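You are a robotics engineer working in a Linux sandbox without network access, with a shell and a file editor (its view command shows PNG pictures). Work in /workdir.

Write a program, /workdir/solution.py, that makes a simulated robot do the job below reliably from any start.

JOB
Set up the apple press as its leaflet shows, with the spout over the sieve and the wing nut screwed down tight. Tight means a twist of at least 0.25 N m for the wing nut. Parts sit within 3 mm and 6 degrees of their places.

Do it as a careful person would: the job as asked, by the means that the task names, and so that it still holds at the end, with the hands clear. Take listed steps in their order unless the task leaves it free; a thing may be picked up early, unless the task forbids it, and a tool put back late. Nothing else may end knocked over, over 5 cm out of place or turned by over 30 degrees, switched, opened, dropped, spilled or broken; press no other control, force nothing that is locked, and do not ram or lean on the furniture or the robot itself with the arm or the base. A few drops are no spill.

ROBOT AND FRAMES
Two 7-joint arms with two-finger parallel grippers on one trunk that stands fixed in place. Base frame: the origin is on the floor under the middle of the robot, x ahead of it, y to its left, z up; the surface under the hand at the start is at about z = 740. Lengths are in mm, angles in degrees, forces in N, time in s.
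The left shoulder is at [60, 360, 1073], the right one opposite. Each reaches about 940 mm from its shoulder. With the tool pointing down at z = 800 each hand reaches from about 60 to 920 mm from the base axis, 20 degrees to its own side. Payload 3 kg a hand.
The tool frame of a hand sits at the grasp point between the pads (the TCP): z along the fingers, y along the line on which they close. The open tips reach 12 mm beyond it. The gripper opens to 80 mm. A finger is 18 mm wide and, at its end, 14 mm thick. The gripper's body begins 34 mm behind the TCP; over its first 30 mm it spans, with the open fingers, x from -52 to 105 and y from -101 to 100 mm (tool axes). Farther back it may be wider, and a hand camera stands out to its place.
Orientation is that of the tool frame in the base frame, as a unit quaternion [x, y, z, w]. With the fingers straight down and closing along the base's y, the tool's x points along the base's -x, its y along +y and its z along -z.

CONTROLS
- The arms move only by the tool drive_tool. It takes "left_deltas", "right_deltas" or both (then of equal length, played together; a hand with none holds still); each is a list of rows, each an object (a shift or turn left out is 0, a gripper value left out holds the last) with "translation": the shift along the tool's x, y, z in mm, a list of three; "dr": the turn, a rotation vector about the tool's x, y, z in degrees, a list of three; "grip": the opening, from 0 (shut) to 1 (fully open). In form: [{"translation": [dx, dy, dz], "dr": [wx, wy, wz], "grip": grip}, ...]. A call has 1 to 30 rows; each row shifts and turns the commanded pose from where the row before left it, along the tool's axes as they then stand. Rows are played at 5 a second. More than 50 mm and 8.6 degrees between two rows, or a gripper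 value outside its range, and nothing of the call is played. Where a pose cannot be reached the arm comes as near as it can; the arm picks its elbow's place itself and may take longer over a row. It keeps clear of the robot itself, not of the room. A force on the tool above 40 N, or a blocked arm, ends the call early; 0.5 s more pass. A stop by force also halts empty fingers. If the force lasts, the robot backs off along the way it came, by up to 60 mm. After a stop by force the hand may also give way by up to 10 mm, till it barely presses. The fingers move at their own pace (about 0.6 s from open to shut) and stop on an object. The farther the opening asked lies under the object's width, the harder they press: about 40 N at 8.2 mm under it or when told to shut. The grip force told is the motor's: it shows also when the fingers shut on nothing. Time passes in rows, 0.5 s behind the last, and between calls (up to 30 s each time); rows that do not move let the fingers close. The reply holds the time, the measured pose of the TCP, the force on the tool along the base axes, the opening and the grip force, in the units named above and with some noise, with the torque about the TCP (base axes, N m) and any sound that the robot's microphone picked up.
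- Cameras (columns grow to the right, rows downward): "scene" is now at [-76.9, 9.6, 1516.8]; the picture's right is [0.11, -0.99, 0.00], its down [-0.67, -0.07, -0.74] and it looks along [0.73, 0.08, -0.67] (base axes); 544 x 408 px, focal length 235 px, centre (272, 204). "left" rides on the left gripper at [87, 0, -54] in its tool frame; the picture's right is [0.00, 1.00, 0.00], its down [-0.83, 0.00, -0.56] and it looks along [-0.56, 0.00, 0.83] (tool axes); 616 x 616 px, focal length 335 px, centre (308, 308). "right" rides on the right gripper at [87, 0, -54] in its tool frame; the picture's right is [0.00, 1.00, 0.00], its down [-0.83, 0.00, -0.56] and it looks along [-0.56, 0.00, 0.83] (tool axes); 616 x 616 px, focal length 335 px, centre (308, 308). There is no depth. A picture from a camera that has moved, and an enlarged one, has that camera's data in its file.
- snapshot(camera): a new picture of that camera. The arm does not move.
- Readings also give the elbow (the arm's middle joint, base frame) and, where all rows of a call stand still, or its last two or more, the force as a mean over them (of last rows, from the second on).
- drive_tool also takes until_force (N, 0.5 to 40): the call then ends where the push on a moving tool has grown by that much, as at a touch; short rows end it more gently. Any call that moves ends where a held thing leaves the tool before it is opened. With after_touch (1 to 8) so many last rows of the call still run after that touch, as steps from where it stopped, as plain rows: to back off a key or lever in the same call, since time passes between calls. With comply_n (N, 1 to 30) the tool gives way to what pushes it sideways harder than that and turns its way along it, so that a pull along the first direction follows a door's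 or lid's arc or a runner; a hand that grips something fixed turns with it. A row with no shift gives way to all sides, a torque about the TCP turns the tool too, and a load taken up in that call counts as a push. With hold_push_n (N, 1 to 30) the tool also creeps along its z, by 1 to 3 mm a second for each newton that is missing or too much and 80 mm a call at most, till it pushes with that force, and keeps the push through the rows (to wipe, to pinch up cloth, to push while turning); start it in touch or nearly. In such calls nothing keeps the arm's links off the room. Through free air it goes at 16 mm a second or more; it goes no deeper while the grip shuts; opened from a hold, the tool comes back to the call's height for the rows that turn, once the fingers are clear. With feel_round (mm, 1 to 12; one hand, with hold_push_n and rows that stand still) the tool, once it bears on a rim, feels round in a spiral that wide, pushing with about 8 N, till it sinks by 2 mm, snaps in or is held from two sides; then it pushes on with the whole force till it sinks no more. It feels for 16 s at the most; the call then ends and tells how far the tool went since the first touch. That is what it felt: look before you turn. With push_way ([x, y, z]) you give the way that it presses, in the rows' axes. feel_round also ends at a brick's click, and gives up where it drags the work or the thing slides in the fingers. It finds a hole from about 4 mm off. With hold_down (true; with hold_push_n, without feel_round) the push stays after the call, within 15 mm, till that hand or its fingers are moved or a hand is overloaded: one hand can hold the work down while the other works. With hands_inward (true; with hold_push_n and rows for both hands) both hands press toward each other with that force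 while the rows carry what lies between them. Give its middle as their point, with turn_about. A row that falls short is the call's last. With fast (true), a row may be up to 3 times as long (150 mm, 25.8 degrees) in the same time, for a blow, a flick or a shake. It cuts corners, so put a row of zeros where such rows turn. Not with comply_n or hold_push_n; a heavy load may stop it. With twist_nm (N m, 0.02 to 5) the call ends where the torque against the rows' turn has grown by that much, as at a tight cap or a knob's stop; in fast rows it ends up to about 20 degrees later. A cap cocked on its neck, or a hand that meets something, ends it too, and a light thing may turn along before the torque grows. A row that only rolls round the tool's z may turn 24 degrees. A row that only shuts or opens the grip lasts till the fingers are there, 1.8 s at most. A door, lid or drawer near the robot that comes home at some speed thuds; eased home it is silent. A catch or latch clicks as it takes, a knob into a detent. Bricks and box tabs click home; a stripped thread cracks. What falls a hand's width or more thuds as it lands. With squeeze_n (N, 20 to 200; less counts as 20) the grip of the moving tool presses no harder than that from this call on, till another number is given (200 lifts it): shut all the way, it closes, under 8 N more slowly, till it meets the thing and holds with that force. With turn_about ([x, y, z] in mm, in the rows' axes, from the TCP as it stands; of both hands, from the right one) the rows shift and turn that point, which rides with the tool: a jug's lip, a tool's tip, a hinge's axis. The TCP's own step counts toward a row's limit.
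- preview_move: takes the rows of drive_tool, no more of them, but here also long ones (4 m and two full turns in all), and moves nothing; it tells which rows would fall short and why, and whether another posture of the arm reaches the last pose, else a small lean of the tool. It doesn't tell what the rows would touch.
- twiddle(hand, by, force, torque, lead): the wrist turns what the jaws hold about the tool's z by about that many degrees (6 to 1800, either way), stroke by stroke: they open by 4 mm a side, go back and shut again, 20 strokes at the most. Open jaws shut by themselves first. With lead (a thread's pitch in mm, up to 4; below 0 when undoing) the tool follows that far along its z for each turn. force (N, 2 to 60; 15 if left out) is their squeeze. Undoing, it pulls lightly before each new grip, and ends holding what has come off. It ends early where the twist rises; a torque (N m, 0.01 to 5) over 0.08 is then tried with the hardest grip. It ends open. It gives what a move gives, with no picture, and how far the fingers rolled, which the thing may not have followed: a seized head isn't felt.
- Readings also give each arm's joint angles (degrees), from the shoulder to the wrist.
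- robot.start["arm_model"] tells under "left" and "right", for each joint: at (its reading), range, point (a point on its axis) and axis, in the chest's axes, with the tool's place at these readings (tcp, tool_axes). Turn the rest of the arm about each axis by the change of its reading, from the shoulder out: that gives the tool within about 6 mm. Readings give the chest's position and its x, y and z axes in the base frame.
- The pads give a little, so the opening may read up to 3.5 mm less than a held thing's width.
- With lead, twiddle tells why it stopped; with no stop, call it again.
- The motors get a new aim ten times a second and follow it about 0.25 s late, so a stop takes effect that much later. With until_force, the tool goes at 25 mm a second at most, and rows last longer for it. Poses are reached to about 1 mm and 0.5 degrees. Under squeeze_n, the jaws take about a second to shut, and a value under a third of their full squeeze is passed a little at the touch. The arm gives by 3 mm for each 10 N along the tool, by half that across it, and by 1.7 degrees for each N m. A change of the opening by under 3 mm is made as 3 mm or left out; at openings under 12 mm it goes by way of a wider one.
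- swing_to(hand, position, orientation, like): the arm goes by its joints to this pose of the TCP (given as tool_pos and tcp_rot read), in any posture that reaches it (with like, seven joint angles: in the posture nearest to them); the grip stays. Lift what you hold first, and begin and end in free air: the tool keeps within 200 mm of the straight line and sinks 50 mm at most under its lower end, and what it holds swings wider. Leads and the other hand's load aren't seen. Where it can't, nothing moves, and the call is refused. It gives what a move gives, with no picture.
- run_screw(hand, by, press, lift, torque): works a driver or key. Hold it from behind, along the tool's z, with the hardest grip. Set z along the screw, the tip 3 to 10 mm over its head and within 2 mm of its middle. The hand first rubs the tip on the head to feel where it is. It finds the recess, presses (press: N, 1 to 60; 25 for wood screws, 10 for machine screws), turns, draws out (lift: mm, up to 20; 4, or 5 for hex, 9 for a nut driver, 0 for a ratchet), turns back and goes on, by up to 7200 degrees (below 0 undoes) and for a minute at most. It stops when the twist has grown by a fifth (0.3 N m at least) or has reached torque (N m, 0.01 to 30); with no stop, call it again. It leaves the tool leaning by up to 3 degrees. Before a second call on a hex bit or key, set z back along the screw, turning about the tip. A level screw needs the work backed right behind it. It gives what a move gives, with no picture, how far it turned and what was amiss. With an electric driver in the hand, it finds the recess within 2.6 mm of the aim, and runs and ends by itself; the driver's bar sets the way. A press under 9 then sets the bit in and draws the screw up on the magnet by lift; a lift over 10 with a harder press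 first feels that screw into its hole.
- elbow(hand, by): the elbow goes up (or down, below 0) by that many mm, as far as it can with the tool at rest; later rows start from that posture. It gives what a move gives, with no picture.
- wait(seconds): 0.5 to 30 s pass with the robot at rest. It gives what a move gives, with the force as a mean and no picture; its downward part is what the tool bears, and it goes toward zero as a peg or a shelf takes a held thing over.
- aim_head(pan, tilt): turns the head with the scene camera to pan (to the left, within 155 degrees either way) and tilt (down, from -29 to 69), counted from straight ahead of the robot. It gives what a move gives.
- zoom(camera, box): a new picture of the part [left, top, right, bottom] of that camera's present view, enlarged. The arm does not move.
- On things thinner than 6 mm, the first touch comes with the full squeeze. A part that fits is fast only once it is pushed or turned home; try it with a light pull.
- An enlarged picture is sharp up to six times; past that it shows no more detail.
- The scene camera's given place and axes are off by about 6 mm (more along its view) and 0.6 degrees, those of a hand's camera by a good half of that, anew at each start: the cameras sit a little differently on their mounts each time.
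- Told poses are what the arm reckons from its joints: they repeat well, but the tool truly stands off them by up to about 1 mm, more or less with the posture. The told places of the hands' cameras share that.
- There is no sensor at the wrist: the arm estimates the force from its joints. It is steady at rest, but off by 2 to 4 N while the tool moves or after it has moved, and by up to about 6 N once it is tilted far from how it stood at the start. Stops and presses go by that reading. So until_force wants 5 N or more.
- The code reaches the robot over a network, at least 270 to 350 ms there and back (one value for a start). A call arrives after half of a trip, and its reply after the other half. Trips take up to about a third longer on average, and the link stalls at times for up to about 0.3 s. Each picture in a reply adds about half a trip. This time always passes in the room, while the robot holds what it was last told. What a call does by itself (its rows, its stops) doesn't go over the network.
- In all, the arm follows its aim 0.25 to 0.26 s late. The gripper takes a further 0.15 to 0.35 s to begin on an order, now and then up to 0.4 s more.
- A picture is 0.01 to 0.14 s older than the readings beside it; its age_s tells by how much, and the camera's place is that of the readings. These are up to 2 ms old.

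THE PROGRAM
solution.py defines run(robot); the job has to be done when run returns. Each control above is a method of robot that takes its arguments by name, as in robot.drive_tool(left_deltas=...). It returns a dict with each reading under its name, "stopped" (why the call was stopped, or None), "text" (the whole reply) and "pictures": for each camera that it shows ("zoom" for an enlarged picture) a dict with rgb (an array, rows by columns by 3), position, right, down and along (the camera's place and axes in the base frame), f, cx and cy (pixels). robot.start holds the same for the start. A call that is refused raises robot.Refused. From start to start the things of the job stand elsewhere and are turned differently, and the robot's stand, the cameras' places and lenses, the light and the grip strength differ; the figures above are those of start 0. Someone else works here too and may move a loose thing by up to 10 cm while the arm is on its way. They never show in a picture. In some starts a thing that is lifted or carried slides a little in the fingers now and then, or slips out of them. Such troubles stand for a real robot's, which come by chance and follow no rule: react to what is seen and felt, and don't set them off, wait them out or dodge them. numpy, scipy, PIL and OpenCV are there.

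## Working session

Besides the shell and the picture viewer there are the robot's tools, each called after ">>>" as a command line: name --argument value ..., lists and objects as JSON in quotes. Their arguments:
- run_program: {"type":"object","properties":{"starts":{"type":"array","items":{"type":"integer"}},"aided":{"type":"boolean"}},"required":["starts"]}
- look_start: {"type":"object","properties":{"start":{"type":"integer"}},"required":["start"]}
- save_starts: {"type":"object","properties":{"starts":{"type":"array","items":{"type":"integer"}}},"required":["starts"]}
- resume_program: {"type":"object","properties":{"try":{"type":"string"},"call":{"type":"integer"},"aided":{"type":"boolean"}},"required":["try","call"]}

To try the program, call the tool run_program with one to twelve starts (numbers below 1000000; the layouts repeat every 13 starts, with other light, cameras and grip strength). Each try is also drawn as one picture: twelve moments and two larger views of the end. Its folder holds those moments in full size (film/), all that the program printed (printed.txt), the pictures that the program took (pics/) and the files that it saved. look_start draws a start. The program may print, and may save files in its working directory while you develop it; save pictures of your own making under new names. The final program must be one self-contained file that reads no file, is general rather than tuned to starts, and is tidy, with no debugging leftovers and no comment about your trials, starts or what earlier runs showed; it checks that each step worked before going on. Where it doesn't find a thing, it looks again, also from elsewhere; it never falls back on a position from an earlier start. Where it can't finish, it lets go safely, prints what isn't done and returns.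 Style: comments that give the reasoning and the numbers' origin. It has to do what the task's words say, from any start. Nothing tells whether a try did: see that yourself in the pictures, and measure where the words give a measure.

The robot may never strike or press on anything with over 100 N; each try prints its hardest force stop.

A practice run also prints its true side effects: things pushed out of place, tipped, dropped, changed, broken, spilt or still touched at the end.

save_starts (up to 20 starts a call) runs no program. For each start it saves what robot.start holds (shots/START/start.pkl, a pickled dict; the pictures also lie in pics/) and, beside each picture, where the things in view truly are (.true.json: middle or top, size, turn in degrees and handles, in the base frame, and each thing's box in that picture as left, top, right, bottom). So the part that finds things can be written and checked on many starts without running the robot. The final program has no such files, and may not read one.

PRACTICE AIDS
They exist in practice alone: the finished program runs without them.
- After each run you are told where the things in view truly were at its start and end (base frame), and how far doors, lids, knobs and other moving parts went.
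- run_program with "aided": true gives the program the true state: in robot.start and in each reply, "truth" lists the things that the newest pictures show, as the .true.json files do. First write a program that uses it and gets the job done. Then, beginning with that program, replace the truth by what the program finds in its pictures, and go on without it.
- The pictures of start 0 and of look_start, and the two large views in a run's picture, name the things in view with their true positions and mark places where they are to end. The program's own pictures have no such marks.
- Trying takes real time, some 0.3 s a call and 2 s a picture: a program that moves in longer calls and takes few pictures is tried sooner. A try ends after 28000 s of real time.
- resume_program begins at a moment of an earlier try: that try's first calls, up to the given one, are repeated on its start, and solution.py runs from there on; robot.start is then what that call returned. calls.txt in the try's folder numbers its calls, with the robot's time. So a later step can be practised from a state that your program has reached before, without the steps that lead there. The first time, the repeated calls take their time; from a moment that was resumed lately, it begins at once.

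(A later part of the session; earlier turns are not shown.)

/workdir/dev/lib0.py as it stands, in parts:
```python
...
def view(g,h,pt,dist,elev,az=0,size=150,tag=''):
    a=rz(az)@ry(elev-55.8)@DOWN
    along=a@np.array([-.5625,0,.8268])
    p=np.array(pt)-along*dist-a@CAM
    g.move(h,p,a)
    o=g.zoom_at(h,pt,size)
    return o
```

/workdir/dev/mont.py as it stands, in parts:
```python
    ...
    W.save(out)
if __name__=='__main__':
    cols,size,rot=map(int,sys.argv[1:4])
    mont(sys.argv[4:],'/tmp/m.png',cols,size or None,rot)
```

>>> run_program --starts '[0,1,2,3]' --aided true

```text
start 0: the program ran to its end; ended at 71 s after 68 calls; force stops 0; side effects: none; picture: runs/009_start0/film.png
truly, at the start (base frame, mm): press stand middle [657.0, 27.0, 873.0], turned -89.0 degrees; juice beaker middle [592.0, 168.0, 765.0], turned -175.0 degrees; juice sieve middle [576.0, 280.0, 753.0], turned -87.0 degrees; drip pan middle [747.0, 256.0, 751.0], turned 79.0 degrees; slatted cage middle [761.0, -158.0, 780.0], turned -16.0 degrees; apple pulp bag middle [638.0, 513.0, 776.0], turned -144.0 degrees; half-moon board middle [703.0, -326.0, 756.0], turned -89.0 degrees; apple pulp bag middle [833.0, 457.0, 776.0], turned -78.0 degrees; half-moon board middle [902.0, -286.0, 756.0], turned 115.0 degrees; pressing block middle [506.0, -28.0, 750.0], turned 89.0 degrees; pressing block middle [853.0, -28.0, 750.0], turned -32.0 degrees; pressing block middle [581.0, -236.0, 750.0], turned -11.0 degrees; pressing block middle [921.0, -165.0, 750.0], turned 107.0 degrees; pressure plate middle [615.0, -357.0, 750.0], turned 101.0 degrees; wing nut middle [520.0, 455.0, 755.0], turned 87.0 degrees
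truly, at the end (base frame, mm): press stand middle [657.0, 27.0, 873.0], turned -89.0 degrees; juice beaker middle [592.0, 168.0, 765.0], turned -175.0 degrees; juice sieve middle [576.0, 280.0, 753.0], turned -87.0 degrees; drip pan middle [747.0, 256.0, 751.0], turned 79.0 degrees; slatted cage middle [761.0, -158.0, 780.0], turned -16.0 degrees; apple pulp bag middle [638.0, 513.0, 776.0], turned -144.0 degrees; half-moon board middle [703.0, -326.0, 756.0], turned -89.0 degrees; apple pulp bag middle [833.0, 457.0, 776.0], turned -78.0 degrees; half-moon board middle [902.0, -286.0, 756.0], turned 115.0 degrees; pressing block middle [506.0, -28.0, 750.0], turned 89.0 degrees; pressing block middle [853.0, -28.0, 750.0], turned -32.0 degrees; pressing block middle [581.0, -236.0, 750.0], turned -11.0 degrees; pressing block middle [921.0, -165.0, 750.0], turned 107.0 degrees; pressure plate middle [615.0, -357.0, 750.0], turned 101.0 degrees; wing nut middle [520.0, 455.0, 755.0], turned 87.0 degrees
s [] t 32.6
right to [ 537.   27. 1080.] err [-0.6  1.3  0.8] aerr [-0.2  0.1  0. ] F [-0.1, 0.5, 0.2] open 79.9 stop None pics [] t 43.5
right to [ 577.  -73. 1070.] err [ 0.5 -1.5 -1. ] aerr [0.4 0.  0.2] F [0.2, 0.2, -0.5] open 79.9 stop None pics [] t 46.8
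right to [ 657.  -93. 1070.] err [ 0.2 -0.3  0.7] aerr [ 0.3  0.  -0.2] F [-1.9, 0.7, -0.1] open 79.9 stop None pics [] t 50.0
right to [ 527. -133. 1080.] err [ 0.2  0.6 -0.4] aerr [-0.3 -0.2 -0.2] F [0.6, 1.0, -1.1] open 79.9 stop None pics [] t 53.1
right to [ 507.  -33. 1050.] err [-0.6  0.2  0.6] aerr [0.1 0.  0.1] F [0.6, 0.7, -0.7] open 79.9 stop None pics [] t 56.5
right to [ 597.   77. 1080.] err [-0.3 -0.7 -0.6] aerr [-0.1  0.4 -0.1] F [-0.8, 0.4, 0.2] open 79.9 stop None pics [] t 59.7
right to [ 617.  -33. 1090.] err [-0.5  0.8  0.1] aerr [ 0.3 -0.2  0.4] F [-0.5, 0.5, -1.3] open 79.9 stop None pics [] t 62.9
0 755 right hand would fall short: row 1 (row 1: the arm is stretched; short by 122.0 mm and 0.0 degrees; no clear posture reaches the last pose from here)
0 805 right hand would fall short: row 1 (row 1: the arm is stretched; short by 114.0 mm and 0.0 degrees; no clear posture reaches the last pose from here)
15 755 right hand would fall short: row 1 (row 1: the arm is stretched; short by 70.0 mm and 1.0 degrees; no clear posture reaches the last pose from here)
15 805 right hand would fall short: row 1 (row 1: the arm is stretched; short by 61.0 mm and 1.0 degrees; no clear posture reaches the last pose from here)
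30 755 right hand would fall short: row 1 (row 1: the arm is stretched; short by 31.0 mm and 2.0 degrees; no clear posture reaches the last pose from here)
30 805 right hand would fall short: row 1 (row 1: the arm is stretched; short by 18.0 mm and 1.0 degrees; no clear posture reaches the last pose from here)
40 755 right hand would fall short: row 1 (row 1: the arm is stretched; short by 17.0 mm and 1.0 degrees; no clear posture reaches the last pose from here)
40 805 every row is in reach
50 755 right hand would fall short: row 1 (row 1: joint 2 at its end (1 is at the shoulder); short by 16.0 mm and 1.0 degrees; no clear posture reaches the last pose from here)
50 805 every row is in reach
60 755 right hand would fall short: row 1 (row 1: joint 2 at its end (1 is at the shoulder); short by 23.0 mm and 2.0 degrees; no clear posture reaches the last pose from here)
60 805 every row is in reach
dict_keys(['stopped', 'text', 'every row is in reach', 'truth', 'pictures'])

start 1: the program ran to its end; ended at 74 s after 68 calls; force stops 0; side effects: none; picture: runs/009_start1/film.png
truly, at the start (base frame, mm): press stand middle [580.0, 90.0, 873.0], turned -96.0 degrees; juice beaker middle [794.0, 202.0, 765.0], turned -84.0 degrees; juice sieve middle [496.0, 487.0, 753.0], turned 29.0 degrees; drip pan middle [645.0, 324.0, 751.0], turned -91.0 degrees; slatted cage middle [839.0, -210.0, 780.0], turned -39.0 degrees; apple pulp bag middle [623.0, 565.0, 776.0], turned -42.0 degrees; half-moon board middle [593.0, -390.0, 756.0], turned -63.0 degrees; apple pulp bag middle [803.0, 570.0, 776.0], turned -120.0 degrees; half-moon board middle [797.0, 91.0, 756.0], turned -14.0 degrees; pressing block middle [494.0, -323.0, 750.0], turned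 -95.0 degrees; pressing block middle [534.0, -109.0, 750.0], turned -27.0 degrees; pressing block middle [604.0, -188.0, 750.0], turned 92.0 degrees; pressing block middle [689.0, -96.0, 750.0], turned 50.0 degrees; pressure plate middle [485.0, -204.0, 750.0], turned 6.0 degrees; wing nut middle [475.0, 273.0, 755.0], turned -128.0 degrees; press leaflet middle [1000.0, 121.0, 873.0], turned -88.0 degrees
truly, at the end (base frame, mm): press stand middle [580.0, 90.0, 873.0], turned -96.0 degrees; juice beaker middle [794.0, 202.0, 765.0], turned -84.0 degrees; juice sieve middle [496.0, 487.0, 753.0], turned 29.0 degrees; drip pan middle [645.0, 324.0, 751.0], turned -91.0 degrees; slatted cage middle [839.0, -210.0, 780.0], turned -39.0 degrees; apple pulp bag middle [623.0, 565.0, 776.0], turned -42.0 degrees; half-moon board middle [593.0, -390.0, 756.0], turned -63.0 degrees; apple pulp bag middle [803.0, 570.0, 776.0], turned -120.0 degrees; half-moon board middle [797.0, 91.0, 756.0], turned -14.0 degrees; pressing block middle [494.0, -323.0, 750.0], turned -95.0 degrees; pressing block middle [534.0, -109.0, 750.0], turned -27.0 degrees; pressing block middle [604.0, -188.0, 750.0], turned 92.0 degrees; pressing block middle [689.0, -96.0, 750.0], turned 50.0 degrees; pressure plate middle [485.0, -204.0, 750.0], turned 6.0 degrees; wing nut middle [475.0, 273.0, 755.0], turned -128.0 degrees
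 -10. 1070.] err [ 0.3 -0.4 -1. ] aerr [ 0.3 -0.   0.6] F [3.3, 0.3, -0.6] open 80.2 stop None pics [] t 48.5
right to [ 580.  -30. 1070.] err [-0.7 -0.5  0.5] aerr [ 0.1 -0.1 -0.2] F [0.3, 0.7, -0.9] open 80.2 stop None pics [] t 51.7
right to [ 450.  -70. 1080.] err [0.2 1.2 0.2] aerr [ 0.1  0.1 -0.4] F [1.5, -1.3, -1.8] open 80.2 stop None pics [] t 54.9
right to [ 430.   30. 1050.] err [ 0.2 -0.9 -0.7] aerr [ 0.  -0.1  0. ] F [-0.3, 0.6, -0.1] open 80.2 stop None pics [] t 58.1
right to [ 520.  140. 1080.] err [-0.9  1.2  0.8] aerr [-0.  -0.1 -0.1] F [1.3, -0.2, -0.3] open 80.2 stop None pics [] t 61.4
right to [ 540.   30. 1090.] err [ 0.5 -0.8 -0.4] aerr [0.4 0.2 0.5] F [2.6, 1.8, -1.6] open 80.2 stop None pics [] t 64.7
0 755 right hand would fall short: row 1 (row 1: the arm is stretched; short by 122.0 mm and 0.0 degrees; no clear posture reaches the last pose from here)
0 805 right hand would fall short: row 1 (row 1: the arm is stretched; short by 116.0 mm and 0.0 degrees; no clear posture reaches the last pose from here)
15 755 right hand would fall short: row 1 (row 1: the arm is stretched; short by 71.0 mm and 1.0 degrees; no clear posture reaches the last pose from here)
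15 805 right hand would fall short: row 1 (row 1: the arm is stretched; short by 61.0 mm and 1.0 degrees; no clear posture reaches the last pose from here)
30 755 right hand would fall short: row 1 (row 1: the arm is stretched; short by 31.0 mm and 2.0 degrees; no clear posture reaches the last pose from here)
30 805 right hand would fall short: row 1 (row 1: the arm is stretched; short by 18.0 mm and 1.0 degrees; no clear posture reaches the last pose from here)
40 755 right hand would fall short: row 1 (row 1: the arm is stretched; short by 17.0 mm and 1.0 degrees; no clear posture reaches the last pose from here)
40 805 every row is in reach
50 755 right hand would fall short: row 1 (row 1: joint 2 at its end (1 is at the shoulder); short by 14.0 mm and 1.0 degrees; no clear posture reaches the last pose from here)
50 805 every row is in reach
60 755 right hand would fall short: row 1 (row 1: joint 2 at its end (1 is at the shoulder); short by 24.0 mm and 2.0 degrees; no clear posture reaches the last pose from here)
60 805 right hand would fall short: row 1 (row 1: joint 2 at its end (1 is at the shoulder); short by 5.0 mm and 0.0 degrees; another posture of the arm reaches the last pose)
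dict_keys(['stopped', 'text', 'right hand would fall short', 'truth', 'pictures'])

start 2: the program ran to its end; ended at 76 s after 68 calls; force stops 0; side effects: none; picture: runs/009_start2/film.png
truly, at the start (base frame, mm): press stand middle [594.0, 8.0, 873.0], turned -92.0 degrees; juice beaker middle [496.0, 167.0, 765.0], turned -99.0 degrees; juice sieve middle [535.0, 293.0, 753.0], turned -80.0 degrees; drip pan middle [678.0, 230.0, 751.0], turned -91.0 degrees; slatted cage middle [747.0, -192.0, 780.0], turned -64.0 degrees; apple pulp bag middle [674.0, 384.0, 776.0], turned -72.0 degrees; half-moon board middle [747.0, -500.0, 756.0], turned 62.0 degrees; apple pulp bag middle [823.0, 362.0, 776.0], turned -76.0 degrees; half-moon board middle [681.0, -343.0, 756.0], turned -164.0 degrees; pressing block middle [552.0, -148.0, 750.0], turned 180.0 degrees; pressing block middle [510.0, -394.0, 750.0], turned -27.0 degrees; pressing block middle [522.0, -237.0, 750.0], turned 51.0 degrees; pressing block middle [553.0, -316.0, 750.0], turned 6.0 degrees; pressure plate middle [556.0, -522.0, 750.0], turned 84.0 degrees; wing nut middle [513.0, 447.0, 755.0], turned 115.0 degrees
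truly, at the end (base frame, mm): press stand middle [594.0, 8.0, 873.0], turned -92.0 degrees; juice beaker middle [496.0, 167.0, 765.0], turned -99.0 degrees; juice sieve middle [535.0, 293.0, 753.0], turned -80.0 degrees; drip pan middle [678.0, 230.0, 751.0], turned -91.0 degrees; slatted cage middle [747.0, -192.0, 780.0], turned -64.0 degrees; apple pulp bag middle [674.0, 384.0, 776.0], turned -72.0 degrees; half-moon board middle [747.0, -500.0, 756.0], turned 62.0 degrees; apple pulp bag middle [823.0, 362.0, 776.0], turned -76.0 degrees; half-moon board middle [681.0, -343.0, 756.0], turned -164.0 degrees; pressing block middle [552.0, -148.0, 750.0], turned 180.0 degrees; pressing block middle [510.0, -394.0, 750.0], turned -27.0 degrees; pressing block middle [522.0, -237.0, 750.0], turned 51.0 degrees; pressing block middle [553.0, -316.0, 750.0], turned 6.0 degrees; pressure plate middle [556.0, -522.0, 750.0], turned 84.0 degrees; wing nut middle [513.0, 447.0, 755.0], turned 115.0 degrees
92. 1070.] err [ 0.4 -0.6 -1.7] aerr [0.7 0.2 0.1] F [-2.0, 2.5, -0.4] open 80.0 stop None pics [] t 50.6
right to [ 594. -112. 1070.] err [0.4 0.  0.8] aerr [ 0.  -0.2 -0.2] F [-3.0, -0.4, -0.6] open 80.0 stop None pics [] t 54.0
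right to [ 464. -152. 1080.] err [-0.5  0.1 -0.7] aerr [-0.2 -0.2 -0.3] F [-0.3, 0.7, -0.6] open 80.0 stop None pics [] t 57.3
right to [ 444.  -52. 1050.] err [-0.1 -0.6  0.5] aerr [-0.2  0.  -0. ] F [-1.3, 0.0, 0.9] open 80.0 stop None pics [] t 60.5
right to [ 534.   58. 1080.] err [-1.3  1.2  0.6] aerr [-0.2  0.2  0.1] F [-1.1, -0.9, -0.8] open 80.0 stop None pics [] t 63.8
right to [ 554.  -52. 1090.] err [ 0.2  0.4 -1. ] aerr [0.4 0.1 0.6] F [-1.2, -0.2, -2.2] open 80.0 stop None pics [] t 67.1
0 755 right hand would fall short: row 1 (row 1: the arm is stretched; short by 121.0 mm and 0.0 degrees; no clear posture reaches the last pose from here)
0 805 right hand would fall short: row 1 (row 1: the arm is stretched; short by 114.0 mm and 0.0 degrees; no clear posture reaches the last pose from here)
15 755 right hand would fall short: row 1 (row 1: the arm is stretched; short by 70.0 mm and 1.0 degrees; no clear posture reaches the last pose from here)
15 805 right hand would fall short: row 1 (row 1: the arm is stretched; short by 60.0 mm and 1.0 degrees; no clear posture reaches the last pose from here)
30 755 right hand would fall short: row 1 (row 1: the arm is stretched; short by 30.0 mm and 1.0 degrees; no clear posture reaches the last pose from here)
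30 805 right hand would fall short: row 1 (row 1: the arm is stretched; short by 18.0 mm and 1.0 degrees; no clear posture reaches the last pose from here)
40 755 right hand would fall short: row 1 (row 1: the arm is stretched; short by 16.0 mm and 1.0 degrees; no clear posture reaches the last pose from here)
40 805 every row is in reach
50 755 right hand would fall short: row 1 (row 1: joint 2 at its end (1 is at the shoulder); short by 13.0 mm and 1.0 degrees; no clear posture reaches the last pose from here)
50 805 every row is in reach
60 755 right hand would fall short: row 1 (row 1: joint 2 at its end (1 is at the shoulder); short by 23.0 mm and 2.0 degrees; no clear posture reaches the last pose from here)
60 805 right hand would fall short: row 1 (row 1: joint 2 at its end (1 is at the shoulder); short by 4.0 mm and 0.0 degrees; another posture of the arm reaches the last pose)
dict_keys(['stopped', 'text', 'right hand would fall short', 'truth', 'pictures'])

start 3: the program ran to its end; ended at 72 s after 68 calls; force stops 0; side effects: none; picture: runs/009_start3/film.png
truly, at the start (base frame, mm): press stand middle [625.0, 120.0, 873.0], turned 90.0 degrees; juice beaker middle [536.0, 307.0, 765.0], turned 79.0 degrees; juice sieve middle [540.0, 445.0, 753.0], turned -80.0 degrees; drip pan middle [698.0, 354.0, 751.0], turned -97.0 degrees; slatted cage middle [783.0, -52.0, 780.0], turned -93.0 degrees; apple pulp bag middle [736.0, 544.0, 776.0], turned -94.0 degrees; half-moon board middle [659.0, -282.0, 756.0], turned 3.0 degrees; apple pulp bag middle [923.0, 422.0, 776.0], turned -98.0 degrees; half-moon board middle [836.0, 156.0, 756.0], turned 29.0 degrees; pressing block middle [684.0, -194.0, 750.0], turned 54.0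 degrees; pressing block middle [674.0, -86.0, 750.0], turned -113.0 degrees; pressing block middle [853.0, -183.0, 750.0], turned -44.0 degrees; pressing block middle [758.0, -363.0, 750.0], turned 8.0 degrees; pressure plate middle [577.0, -182.0, 750.0], turned -132.0 degrees; wing nut middle [646.0, 560.0, 755.0], turned 150.0 degrees
truly, at the end (base frame, mm): press stand middle [625.0, 120.0, 873.0], turned 90.0 degrees; juice beaker middle [536.0, 307.0, 765.0], turned 79.0 degrees; juice sieve middle [540.0, 445.0, 753.0], turned -80.0 degrees; drip pan middle [698.0, 354.0, 751.0], turned -97.0 degrees; slatted cage middle [783.0, -52.0, 780.0], turned -93.0 degrees; apple pulp bag middle [736.0, 544.0, 776.0], turned -94.0 degrees; half-moon board middle [659.0, -282.0, 756.0], turned 3.0 degrees; apple pulp bag middle [923.0, 422.0, 776.0], turned -98.0 degrees; half-moon board middle [836.0, 156.0, 756.0], turned 29.0 degrees; pressing block middle [684.0, -194.0, 750.0], turned 54.0 degrees; pressing block middle [674.0, -86.0, 750.0], turned -113.0 degrees; pressing block middle [853.0, -183.0, 750.0], turned -44.0 degrees; pressing block middle [758.0, -363.0, 750.0], turned 8.0 degrees; pressure plate middle [577.0, -182.0, 750.0], turned -132.0 degrees; wing nut middle [646.0, 560.0, 755.0], turned 150.0 degrees
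0.3  0. ] aerr [ 0.2 -0.2  0.2] F [0.8, -0.8, 0.7] open 79.9 stop None pics [] t 46.4
right to [ 625.    0. 1070.] err [-0.2 -0.7 -0.6] aerr [ 0.1  0.1 -0.2] F [-0.3, -0.2, 0.8] open 79.9 stop None pics [] t 49.5
right to [ 495.  -40. 1080.] err [ 0.1 -0.3 -0.2] aerr [ 0.2  0.1 -0.4] F [1.0, -0.7, -0.7] open 79.9 stop None pics [] t 52.7
right to [ 475.   60. 1050.] err [-0.3 -0.2 -0.4] aerr [-0.5 -0.2  0.1] F [0.8, -0.6, 0.2] open 79.9 stop None pics [] t 56.1
right to [ 565.  170. 1080.] err [-0.8  1.   0. ] aerr [0.1 0.3 0.2] F [-0.8, -0.5, -0.5] open 79.9 stop None pics [] t 59.4
right to [ 585.   60. 1090.] err [0.2 0.  0.2] aerr [ 0.1 -0.3  0.1] F [-0.1, -0.6, -0.9] open 79.9 stop None pics [] t 62.5
0 755 right hand would fall short: row 1 (row 1: the arm is stretched; short by 122.0 mm and 0.0 degrees; no clear posture reaches the last pose from here)
0 805 right hand would fall short: row 1 (row 1: the arm is stretched; short by 115.0 mm and 0.0 degrees; no clear posture reaches the last pose from here)
15 755 right hand would fall short: row 1 (row 1: the arm is stretched; short by 70.0 mm and 1.0 degrees; no clear posture reaches the last pose from here)
15 805 right hand would fall short: row 1 (row 1: the arm is stretched; short by 60.0 mm and 1.0 degrees; no clear posture reaches the last pose from here)
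30 755 right hand would fall short: row 1 (row 1: the arm is stretched; short by 31.0 mm and 2.0 degrees; no clear posture reaches the last pose from here)
30 805 right hand would fall short: row 1 (row 1: the arm is stretched; short by 18.0 mm and 1.0 degrees; no clear posture reaches the last pose from here)
40 755 right hand would fall short: row 1 (row 1: joint 2 at its end (1 is at the shoulder); short by 17.0 mm and 1.0 degrees; no clear posture reaches the last pose from here)
40 805 every row is in reach
50 755 right hand would fall short: row 1 (row 1: joint 2 at its end (1 is at the shoulder); short by 16.0 mm and 1.0 degrees; no clear posture reaches the last pose from here)
50 805 every row is in reach
60 755 right hand would fall short: row 1 (row 1: joint 2 at its end (1 is at the shoulder); short by 23.0 mm and 2.0 degrees; no clear posture reaches the last pose from here)
60 805 right hand would fall short: row 1 (row 1: joint 2 at its end (1 is at the shoulder); short by 6.0 mm and 1.0 degrees; another posture of the arm reaches the last pose)
dict_keys(['stopped', 'text', 'right hand would fall short', 'truth', 'pictures'])
```

```bash
mkdir -p /workdir/src; cd /workdir; cat > src/a_geom.py <<'E'
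import itertools
from collections import namedtuple

import cv2
import numpy as np
from scipy.spatial.transform import Rotation

# ======================================================================================
# Geometry.  Lengths in mm, angles in degrees, poses as 4 x 4 matrices.
# ======================================================================================
EX, EY, EZ = np.eye(3)


def unit(v):
    return v / np.maximum(np.linalg.norm(v, axis=-1, keepdims=True), 1e-9)


def wrap(angle, period=360.0):
    return (angle + period / 2) % period - period / 2


def shift(x=0.0, y=0.0, z=0.0):
    T = np.eye(4)
    T[:3, 3] = x, y, z
    return T


def turn(rotvec):
    T = np.eye(4)
    T[:3, :3] = Rotation.from_rotvec(rotvec, degrees=True).as_matrix()
    return T


def inv(T):
    return np.linalg.inv(T)


def apply(T, points):
    return np.asarray(points, float) @ T[:3, :3].T + T[:3, 3]


def rotvec_of(T):
    return Rotation.from_matrix(T[:3, :3]).as_rotvec(degrees=True)


def yaw_of(T):
    return float(np.degrees(np.arctan2(T[1, 0], T[0, 0])))


def tilt_of(T):
    return float(np.degrees(np.arccos(np.clip(T[2, 2], -1, 1))))


def flat_pose(x, y, z, yaw):
    return shift(x, y, z) @ turn(yaw * EZ)


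def nudged(T, step):
    """T shifted by step[:3] and turned by step[3:] about its own origin, along the outer axes."""
    out = turn(step[3:]) @ T
    out[:3, 3] = T[:3, 3] + step[:3]
    return out


def difference(A, B):
    """The step that nudges B onto A."""
    return np.r_[A[:3, 3] - B[:3, 3], rotvec_of(A @ inv(B))]


def arc(radius, start=0.0, end=360.0, count=24, centre=(0.0, 0.0)):
    a = np.radians(np.linspace(start, end, count, endpoint=end - start < 360))
    return np.c_[np.cos(a), np.sin(a)] * radius + centre


def rectangle(x0, x1, y0, y1):
    return np.array([[x0, y0], [x1, y0], [x1, y1], [x0, y1]], float)


class Shape:
    """A rigid thing: convex solids (what hides and what is in the way) and edge samples (what is seen).

    An edge sample is a point, the edge's direction, the normals of the two faces that meet there and
    the radius by which the edge is rounded.  A rod's outline has no faces: both normals are zero, and
    its direction tells on which side of the axis it lies.
    """

    def __init__(self):
        self.solids = []
        self.corners = []
        self.edges = np.zeros((0, 13))

    def solid(self, outline, z0, z1, T=np.eye(4)):
        """A prism over a convex, anticlockwise outline."""
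        side = np.roll(outline, -1, 0) - outline
        normals = np.vstack([unit(np.c_[side[:, 1], -side[:, 0], np.zeros(len(side))]), -EZ, EZ])
        offsets = np.r_[(normals[:-2, :2] * outline).sum(1), -z0, z1]
        normals = normals @ T[:3, :3].T
        self.solids.append((normals, offsets + normals @ T[:3, 3]))
        self.corners.append(apply(T, [[*p, z] for z in (z0, z1) for p in outline]))
        return self

    def edge(self, points, along, face_a, face_b, rounding=0.0, T=np.eye(4)):
        vectors = [np.broadcast_to(v, points.shape) @ T[:3, :3].T for v in (along, face_a, face_b)]
        rows = np.hstack([apply(T, points), *vectors, np.full((len(points), 1), rounding)])
        self.edges = np.vstack([self.edges, rows])
        return self

    def line(self, p, q, face_a, face_b, rounding=0.0, T=np.eye(4), step=3.0):
        p, q = np.array(p, float), np.array(q, float)
        count = max(2, int(np.linalg.norm(q - p) / step))
        points = p + np.outer((np.arange(count) + 1) / (count + 1), q - p)
        return self.edge(points, unit(q - p), face_a, face_b, rounding, T)

    def circle(self, radius, z, up=1, out=1, start=0.0, end=360.0, T=np.eye(4), step=4.0):
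        """The rim between a level face (facing up or down) and a round wall (facing out or in)."""
        count = max(8, int(np.radians(end - start) * radius / step))
        radial = np.c_[arc(1.0, start, end, count), np.zeros(count)]
        return self.edge(radial * radius + z * EZ, np.cross(EZ, radial), up * EZ, out * radial, 0.0, T)

    def rod(self, radius, z0, z1, T=np.eye(4), step=3.0):
        for ends in ((z0, z1), (z1, z0)):
            self.line(ends[0] * EZ, ends[1] * EZ, np.zeros(3), np.zeros(3), radius, T, step)
        return self

    def slab(self, outline, z0, z1, rounding=0.0, T=np.eye(4), bottom=True, step=3.0):
        """A convex prism with all its edges."""
        self.solid(outline, z0, z1, T)
        side = np.roll(outline, -1, 0) - outline
        normals = unit(np.c_[side[:, 1], -side[:, 0], np.zeros(len(side))])
        before = np.roll(normals, 1, 0)
        inward = (normals + before) / (1 + (normals * before).sum(1, keepdims=True))
        core = np.c_[outline, np.zeros(len(outline))] - rounding * inward
        low, high = (z0 + rounding) * EZ, (z1 - rounding) * EZ
        for p, q, normal, last in zip(core, np.roll(core, -1, 0), normals, before):
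            self.line(p + high, q + high, EZ, normal, rounding, T, step)
            self.line(p + low, p + high, last, normal, rounding, T, step)
            if bottom:
                self.line(p + low, q + low, -EZ, normal, rounding, T, step)
        return self

    def tube(self, inner, outer, z0, z1, start=0.0, end=360.0, count=16):
        """A round wall as a ring of convex pieces."""
        angles = np.linspace(start, end, count + 1)
        for a, b in zip(angles, angles[1:]):
            self.solid(np.vstack([arc(outer, a, b, 2), arc(inner, a, b, 2)[::-1]]), z0, z1)
        return self

    def hides(self, T, points, eye):
        """Which of the points are hidden from the eye by this shape standing at T."""
        local, eye = apply(inv(T), points), apply(inv(T), eye)
        # The ray starts 2 mm off the point, so that an edge is not hidden by its own faces.
        local = local + 2.0 * unit(eye - local)
        hidden = np.zeros(len(points), bool)
        for normals, offsets in self.solids:
            rate = (eye - local) @ normals.T
            at = (offsets - 0.4 - local @ normals.T) / np.where(np.abs(rate) < 1e-9, 1e-9, rate)
            enter = np.where(rate < 0, at, 0.0).max(1)
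            leave = np.where(rate >= 0, at, 1.0).min(1)
            hidden |= np.maximum(enter, 0.0) < np.minimum(leave, 1.0)
        return hidden

    def distance(self, T, points):
        """A lower bound of each point's distance from this shape standing at T."""
        local = apply(inv(T), points)
        return np.min([(local @ normals.T - offsets).max(1) for normals, offsets in self.solids], axis=0)
E
cat > dev/fit0.py <<'E'
exec(open('/workdir/src/a_geom.py').read())
import json,glob,pickle
from PIL import Image
from scipy.optimize import least_squares
class View:
    def __init__(s,pic,mount=np.eye(4)):
        s.rgb=np.asarray(pic['rgb']); s.f,s.centre=pic['f'],np.array([pic['cx'],pic['cy']])
        s.told=np.eye(4); M=np.array([pic['right'],pic['down'],pic['along']]).T
        s.told[:3,:3]=Rotation.from_matrix(M).as_matrix(); s.told[:3,3]=pic['position']
        s.T=s.told@mount
        s.tone=cv2.GaussianBlur(np.log(s.rgb.astype(np.float32)+25),(0,0),0.8)
    def project(s,P):
        c=apply(inv(s.T),P); return c[...,:2]/c[...,2:]*s.f+s.centre-.5, c[...,2]
def loadpic(f):
    d=json.load(open(f[:-4]+'.json')); d['rgb']=np.array(Image.open(f).convert('RGB')); return d
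def outline(shape,T,view,occl=True,others=()):
    E=shape.edges; eye=view.T[:3,3]
    P=apply(T,E[:,:3]); D,A,B=(E[:,i:i+3]@T[:3,:3].T for i in (3,6,9)); r=E[:,12:]
    v=unit(eye-P); fa=(A*v).sum(1)>0; fb=(B*v).sum(1)>0; rod=~A.any(1)
    n=unit(np.cross(D,v)); n*=np.where((n*(A+B)).sum(1)<0,-1,1)[:,None]
    sil=(fa^fb)|rod
    P=P+r*np.where(sil[:,None],n,unit(A+B))
    uv,z=view.project(P); uv2,_=view.project(P+D*.1); t=unit(uv2-uv); nn=np.c_[t[:,1],-t[:,0]]
    ok=(fa|fb|rod)
    if occl:
        h,w=view.rgb.shape[:2]
        ok&=(z>20)&(uv>4).all(1)&(uv<[w-5,h-5]).all(1)
        for s,Ts in ((shape,T),*others): ok&=~s.hides(Ts,P,eye)
    return P,uv,nn,ok,sil,z
def search(view,uv,nn,L):
    s=np.arange(-L-1,L+1.01,.5); t=np.c_[-nn[:,1],nn[:,0]]
    prof=0
    for k in (-2,0,2):
        g=(uv[:,None]+nn[:,None]*s[None,:,None]+k*t[:,None]).astype(np.float32)
        prof=prof+cv2.remap(view.tone,g[...,0],g[...,1],cv2.INTER_LINEAR,borderMode=cv2.BORDER_REPLICATE)/3
    d=prof[:,2:]-prof[:,:-2]; m=d.mean(2,keepdims=True); g=np.sqrt((m[...,0]**2)+4*((d-m)**2).sum(2)); s=s[1:-1]
    pk=(g[:,1:-1]>=g[:,2:])&(g[:,1:-1]>g[:,:-2]); sc=np.where(pk,np.sqrt(g[:,1:-1])*np.exp(-.5*(s[1:-1]/(L*.6))**2),0)
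    i=sc.argmax(1)+1; k=np.arange(len(uv)); a,b,c=g[k,i-1],g[k,i],g[k,i+1]
    return s[i]+.25*(a-c)/np.minimum(a-2*b+c,-1e-6), b*(sc.max(1)>0)
def ba(x0,scene,sig,Ls=(4,2.5,1.5,1,.8),verbose=False):
    """scene(x)->list of (shape,T,view)"""
    x=np.array(x0,float); x0=x.copy()
    for L in Ls:
        obs=[]
        for sh,T,v in scene(x):
            P,uv,nn,ok,sil,z=outline(sh,T,v); px=v.f/np.median(z)
            if ok.sum()==0: obs.append(None); continue
            off,g=search(v,uv[ok],nn[ok],max(2,round(L*px))); idx=np.flatnonzero(ok)[g>.03]
            obs.append((idx,(uv[ok]+nn[ok]*off[:,None])[g>.03],nn[idx],np.where(sil[idx],1,.6)/px,len(P)))
        def res(x):
            out=[]
            for (sh,T,v),o in zip(scene(x),obs):
                if o is None: continue
                uv=outline(sh,T,v,False)[1]; assert len(uv)==o[4]
                out.append(((uv[o[0]]-o[1])*o[2]).sum(1)*o[3])
            return np.concatenate(out)
        for it in range(3):
            r=res(x); J=np.stack([(res(x+e*1e-3)-r)/1e-3 for e in np.eye(len(x))],1) if it==0 else J
            w=1/(1+(r/(L*.25))**2)/.3**2
            x=x-np.linalg.solve(J.T@(J*w[:,None])+np.diag(1/np.array(sig)**2),J.T@(r*w)+(x-x0)/np.array(sig)**2)
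    if verbose: print('n',len(r),'mad',np.median(abs(r)).round(3))
    return x
def draw(items,out=None):
    ims={}
    for sh,T,v in items:
        im=ims.setdefault(id(v),v.rgb.copy()); P,uv,nn,ok,sil,z=outline(sh,T,v)
        for p,s in zip(uv[ok],sil[ok]): cv2.circle(im,tuple((p*16).astype(int)),16,(0,255,255) if s else (255,0,255),-1,cv2.LINE_AA,4)
    L=[i[::-1,::-1] for i in ims.values()]
    if out: tile(L,out)
    return L
def tile(L,out,cols=3):
    cols=min(cols,len(L)); h=max(i.shape[0] for i in L); w=max(i.shape[1] for i in L)
    W=np.zeros((h*((len(L)+cols-1)//cols),w*cols,3),np.uint8)
    for k,i in enumerate(L): W[h*(k//cols):h*(k//cols)+i.shape[0],w*(k%cols):w*(k%cols)+i.shape[1]]=i
    Image.fromarray(W).save(out)
np.set_printoptions(precision=2,suppress=True,linewidth=170)
E
cat > dev/dims_stand.py <<'E'
exec(open('/workdir/dev/fit0.py').read())
def stand(d):
    ax,bt,rr,dr,dz,dt,ri,ro,rz,rx,sr=d
    s=Shape(); x0,x1=-ax-120,-ax+120
    for p,q,n in (((x0+16,-85+rr),(x1-16,-85+rr),-EY),((x0+16,85-rr),(x1-16,85-rr),EY),((x0+rr,-69),(x0+rr,69),-EX),((x1-rr,-69),(x1-rr,69),EX)):
        a,b=np.array(p),np.array(q); N=24 ; t=(np.arange(N)+1)/(N+1); P=np.c_[a+np.outer(t,b-a),np.zeros(N)]
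        s.edge(P+(bt-rr)*EZ,unit(np.r_[b-a,0]),EZ,n,rr); s.edge(P+rr*EZ,unit(np.r_[b-a,0]),-EZ,n,rr)
    s.solid(rectangle(x0,x1,-85,85),0,bt).solid(arc(dr),dz-dt,dz).solid(arc(6,count=8),dz,266).solid(arc(40),bt,dz-dt)
    s.circle(dr,dz,step=dr/12.1).circle(dr,dz-dt,up=-1,step=dr/12.1)
    R=shift(-rx); s.circle(ri,rz,out=-1,T=R,step=ri/6.1).circle(ro,rz,T=R,step=ro/6.1).circle(ro,bt,up=-1,T=R,step=ro/6.1).circle(ri,bt,up=-1,out=-1,T=R,step=ri/6.1)
    s.rod(sr,100,190,step=6)
    return s
D0=[30,14,1.5,62,80,6,29.5,32.5,19,103,6]
if __name__=='__main__':
  for k in range(4):
    truth,log=pickle.load(open(f'/workdir/runs/009_start{k}/cal.pkl','rb'))
    t=[x for x in truth if x['name']=='press stand'][0]; yaw=wrap(t['yaw']+90,180)
    V=[(h,View(p)) for h,tag,p,r in log if tag=='stand']
    def scene(x):
        T=flat_pose(t['centre'][0]+x[0],t['centre'][1]+x[1],740,yaw+x[2])@shift(x[15]); sh=stand(x[15:])
        for h,v in V: v.T=v.told@nudged(np.eye(4),x[3:9] if h=='left' else x[9:15])
        return [(sh,T,v) for h,v in V]
    x=ba(np.r_[np.zeros(15),D0],scene,[1,1,1]+[4,4,4,.5,.5,.5]*2+[3,2,.5,3,5,1,2,2,2,3,.5],Ls=(8,5,3,2,1.5,1,1),verbose=True)
    print(x[:3],x[3:9],x[9:15]); print(x[15:])
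    if k==0: draw(scene(x)[1:14:2][:6],'/tmp/m.png')
E
time python3 dev/dims_stand.py
```

```text
n 4393 mad 0.207
[0.79 0.89 0.34] [ 2.36  0.03 -0.11  0.37 -0.15 -0.51] [ 2.63 -0.85  1.83 -0.1  -0.12  0.07]
[ 29.6   18.87   2.22  57.51  80.98   6.78  29.32  31.    18.51 103.12   5.91]
n 4588 mad 0.179
[0.46 0.58 0.13] [-3.63  3.54 -3.42  0.31  0.25 -0.29] [ 0.08 -0.49  2.82 -0.08  0.01 -0.13]
[ 29.82  18.58   2.43  57.53  80.22   6.76  28.72  31.64  18.7  102.54   5.89]
n 4753 mad 0.187
[-0.21  0.57  0.26] [-0.02 -0.22 -0.07 -0.15  0.04  0.04] [-0.99  3.28 -2.23 -0.11 -0.15 -0.04]
[ 29.95  18.01   1.79  57.89  79.88   0.04  28.75  32.01  23.09 102.9    5.97]
n 1548 mad 0.19
[-1.01  0.78  0.57] [ 0.15 -8.24  6.67 -0.61  0.19 -0.28] [-1.27 -1.63  2.12  0.51 -0.05  0.01]
[ 33.45   9.09   1.27  62.38  71.03   4.41  29.1   31.7   11.39 101.37   8.13]
real	0m9.270s
user	0m11.457s
sys	0m0.465s
```

View /tmp/m.png

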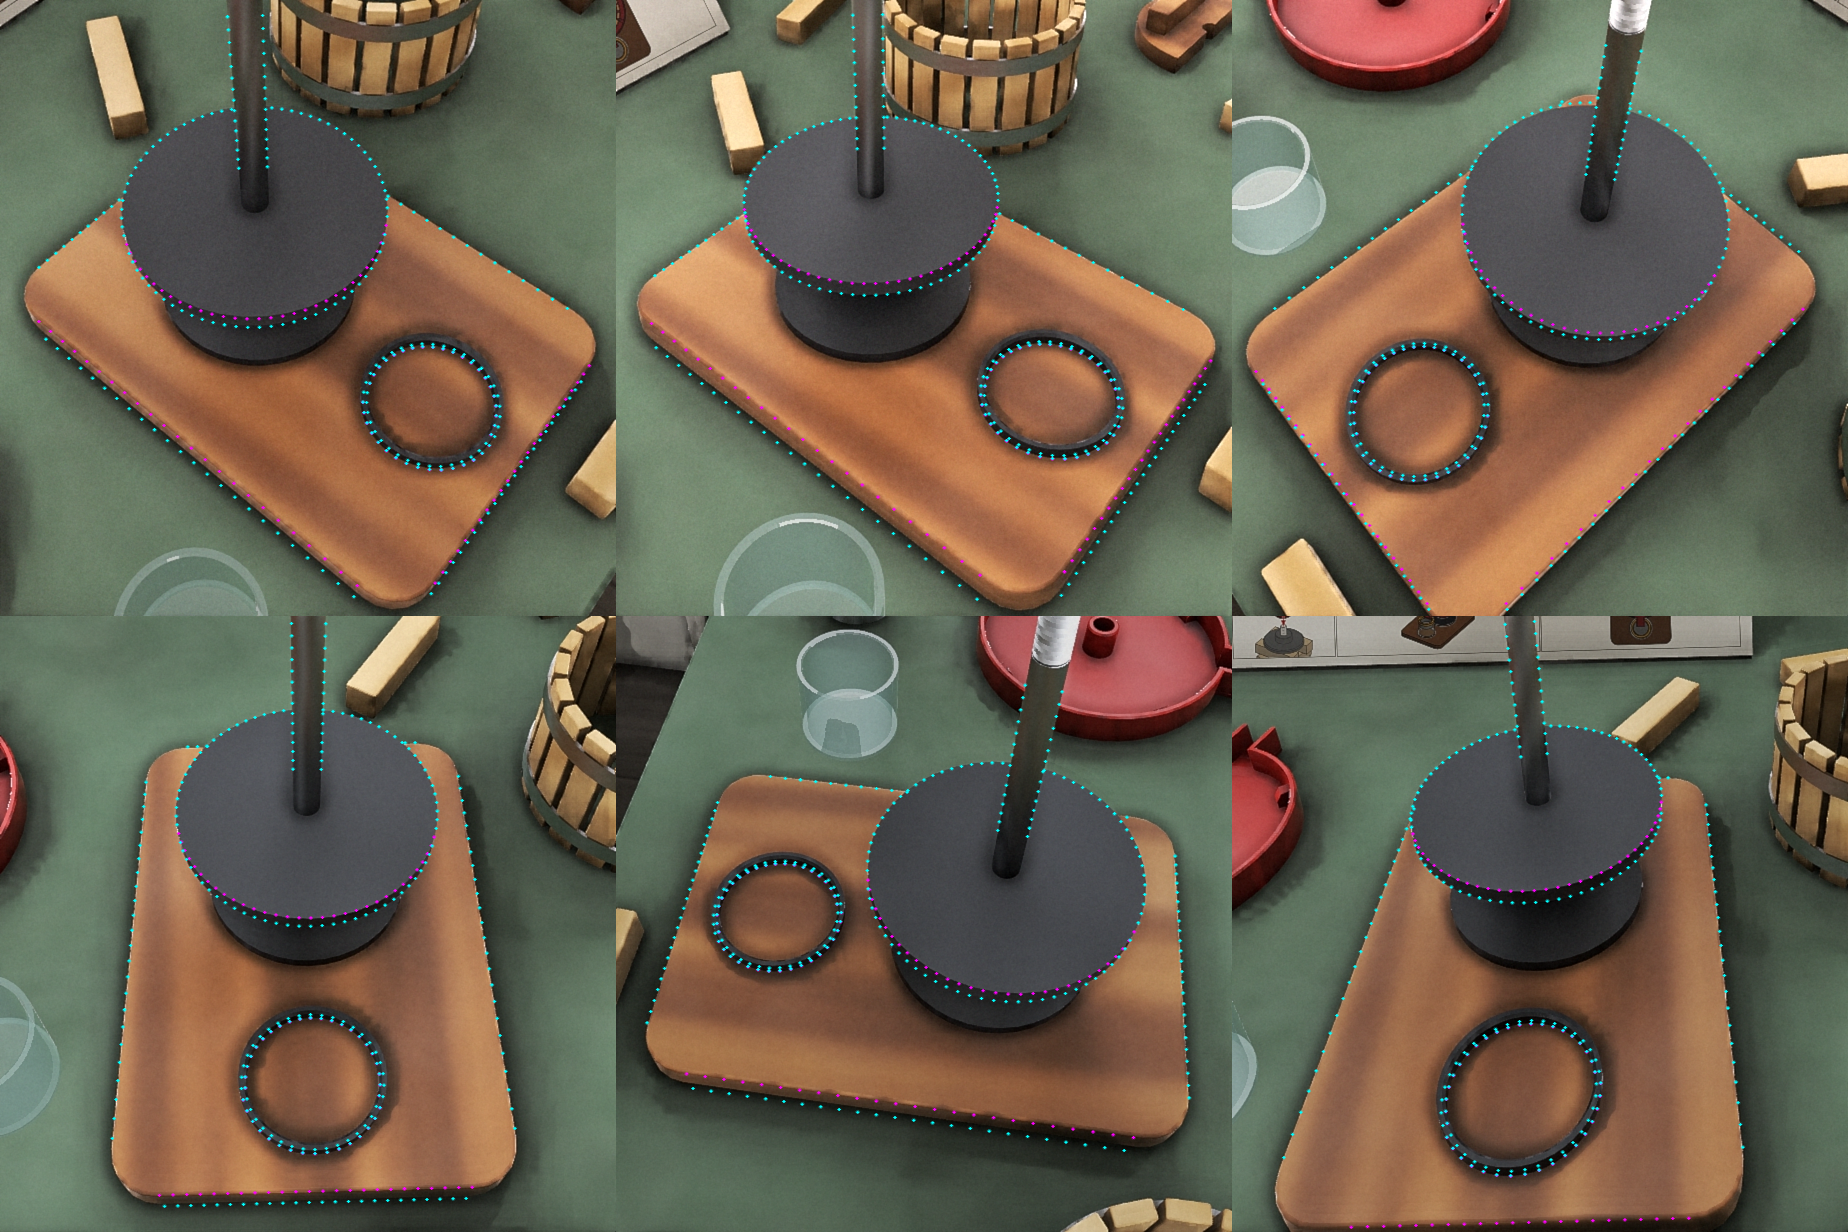

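```bash
cd /workdir; python3 - <<'E'
s=open('dev/dims_stand.py').read()
s=s.replace("rz,rx,sr=d","rz,rx,sr,b0=d").replace("s.edge(P+rr*EZ","s.edge(P+(b0+rr)*EZ").replace("D0=[30,14,1.5,62,80,6,29.5,32.5,19,103,6]","D0=[30,18,2,58,80,6,29,32,23,103,6,3]").replace("2,3,.5],Ls=(8,5,3,2,1.5,1,1)","2,3,.5,2],Ls=(6,4,3,2,1.5,1,1,.7)").replace("if k==0: draw(scene(x)[1:14:2][:6]","if k==3: draw(scene(x)[1:14:4][:3]").replace("[3,2,.5,3,5,1,2,2,2,3","[.3,.3,.2,.3,.3,.2,.2,.2,.2,.3")
open('dev/dims_stand.py','w').write(s)
E
python3 dev/dims_stand.py
```

```text
n 4507 mad 0.217
[0.64 0.66 0.39] [ 2.41 -0.76  0.1   0.26 -0.19 -0.55] [ 2.23 -1.01  2.08 -0.12 -0.08  0.09]
[ 29.71  19.38   2.56  57.51  80.97   6.62  28.83  31.48  20.46 102.76   5.91   5.73]
n 4810 mad 0.181
[0.37 0.53 0.06] [-3.27  3.27 -3.46  0.25  0.18 -0.22] [-0.04 -0.42  2.65 -0.07  0.02 -0.12]
[ 29.9   18.62   2.26  57.58  80.24   6.6   28.63  31.9   23.62 102.53   5.88   4.66]
n 4769 mad 0.199
[-0.18  0.58  0.27] [ 0.05 -0.51 -0.01 -0.21  0.03  0.06] [-0.77  2.41 -2.24 -0.24 -0.19 -0.02]
[ 29.93  18.07   1.51  57.67  80.43   2.06  28.74  31.99  23.31 102.8    5.97   4.  ]
n 1737 mad 0.16
[-0.83  0.88  0.52] [ 0.55 -0.86 -0.81 -0.25  0.15 -0.22] [-1.13  0.9  -5.87  0.23 -0.05  0.04]
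[ 30.47  17.9    1.52  58.42  78.72   6.26  28.92  32.2   23.09 102.82   8.05   4.98]
```

View /tmp/m.png

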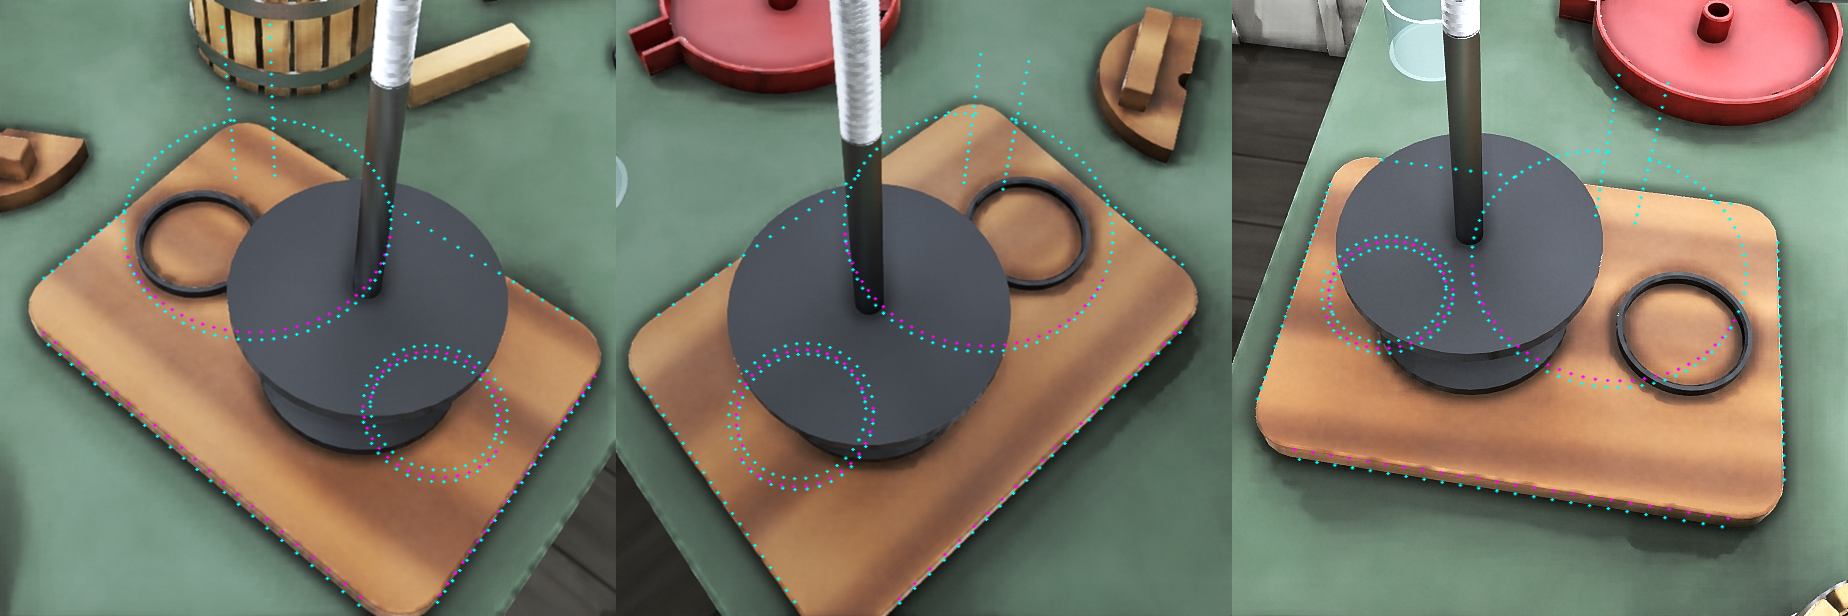

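```bash
cd /workdir; cat > dev/dims_stand2.py <<'E'
exec(open('/workdir/dev/dims_stand.py').read().split("if __name__")[0])
D0=[30,18,2,57.6,80,6,28.8,32,23,102.8,6,4]
for k in range(4):
    truth,log=pickle.load(open(f'/workdir/runs/009_start{k}/cal.pkl','rb'))
    t=[x for x in truth if x['name']=='press stand'][0]; yaw=wrap(t['yaw']+90)
    V=[(h,View(p)) for h,tag,p,r in log if tag=='stand']; F=[v.f for h,v in V]
    def scene(x):
        T=flat_pose(t['centre'][0]+x[0],t['centre'][1]+x[1],740,yaw+x[2])@shift(x[15]); sh=stand(x[15:27])
        for i,(h,v) in enumerate(V):
            v.T=v.told@nudged(np.eye(4),x[3:9] if h=='left' else x[9:15])
            v.f=F[i]*(1+x[27+(h=='right')]/100)
            if len(x)>29: v.T=nudged(v.T,x[29+6*i:35+6*i])
        return [(sh,T,v) for h,v in V]
    sig=[1,1,1]+[4,4,4,.5,.5,.5]*2+[.3,.3,.2,.3,.3,.2,.2,.2,.2,.3,.5,2]+[1,1]
    x=ba(np.r_[np.zeros(15),D0,0,0],scene,np.array(sig)*([1]*15+[.1]*14),Ls=(6,4,3,2,1.5))
    x=ba(np.r_[x,np.zeros(6*len(V))],scene,sig+[.4,.4,.4,.05,.05,.05]*len(V),Ls=(1.5,1,.7),verbose=True)
    print(x[:3],x[3:9],x[9:15],'f',x[27:29]); print(x[15:27])
    print('kin rms',x[29:].reshape(-1,6).std(0))
    if k==0: print(x[29:].reshape(-1,6))
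E
time python3 dev/dims_stand2.py
```

```text
n 4787 mad 0.09
[0.53 0.51 0.33] [ 2.14 -1.94 -0.09  0.18 -0.18 -0.48] [ 2.39 -1.77  2.35 -0.12 -0.12  0.1 ] f [-0.09 -0.19]
[ 29.82  17.94   1.97  57.7   79.83   6.75  28.73  31.92  23.24 102.67   5.93   3.59]
kin rms [0.3  0.38 0.11 0.03 0.03 0.02]
[[ 0.17  0.22 -0.06 -0.01 -0.01  0.03]
 [-0.1   0.4  -0.07  0.03  0.02 -0.01]
 [-0.47  0.73  0.15  0.07  0.01 -0.01]
 [-0.08  0.02 -0.08  0.03  0.02 -0.03]
 [-0.01  0.15 -0.09  0.03 -0.01 -0.01]
 [ 0.53  0.62  0.11  0.03 -0.06  0.04]
 [ 0.14  0.08 -0.06  0.04 -0.05 -0.01]
 [ 0.33 -0.24 -0.14  0.01 -0.01 -0.01]
 [-0.12 -0.31  0.07 -0.01  0.01  0.01]
 [-0.59 -0.57  0.21 -0.04  0.01  0.01]
 [-0.22 -0.16  0.03 -0.01  0.01  0.01]
 [-0.02 -0.3  -0.02 -0.01  0.01  0.  ]
 [ 0.41 -0.51 -0.09 -0.03 -0.03 -0.03]
 [ 0.01 -0.07 -0.19 -0.03 -0.03  0.01]]
n 4823 mad 0.099
[ 0.44  0.49 -0.12] [-2.84  2.58 -4.28  0.18  0.1  -0.07] [ 0.82 -0.89  3.35 -0.09 -0.13  0.05] f [ 0.14 -0.29]
[ 29.86  17.96   1.78  57.69  79.75   6.68  28.72  31.95  23.24 102.66   5.92   3.6 ]
kin rms [0.2  0.21 0.08 0.02 0.02 0.02]
n 4798 mad 0.071
[-0.37  0.84  0.41] [ 0.01 -0.57  0.66 -0.16  0.06 -0.03] [-0.95  3.8  -1.42 -0.01 -0.09 -0.18] f [-0.05 -0.04]
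[ 29.85  17.72   1.83  57.76  79.74   6.84  28.76  31.95  23.23 102.75   5.97   3.46]
kin rms [0.23 0.18 0.13 0.02 0.02 0.01]
n 4469 mad 0.093
[-0.66  0.68  0.43] [-0.31 -1.53 -2.16 -0.34  0.2  -0.05] [-1.32  0.89 -3.9   0.27 -0.06  0.11] f [ 0.29 -0.48]
[ 29.87  17.85   1.78  57.75  79.87   6.75  28.71  31.99  23.12 102.88   5.96   3.77]
kin rms [0.23 0.32 0.17 0.05 0.04 0.02]
real	0m14.667s
user	0m17.956s
sys	0m0.268s
```

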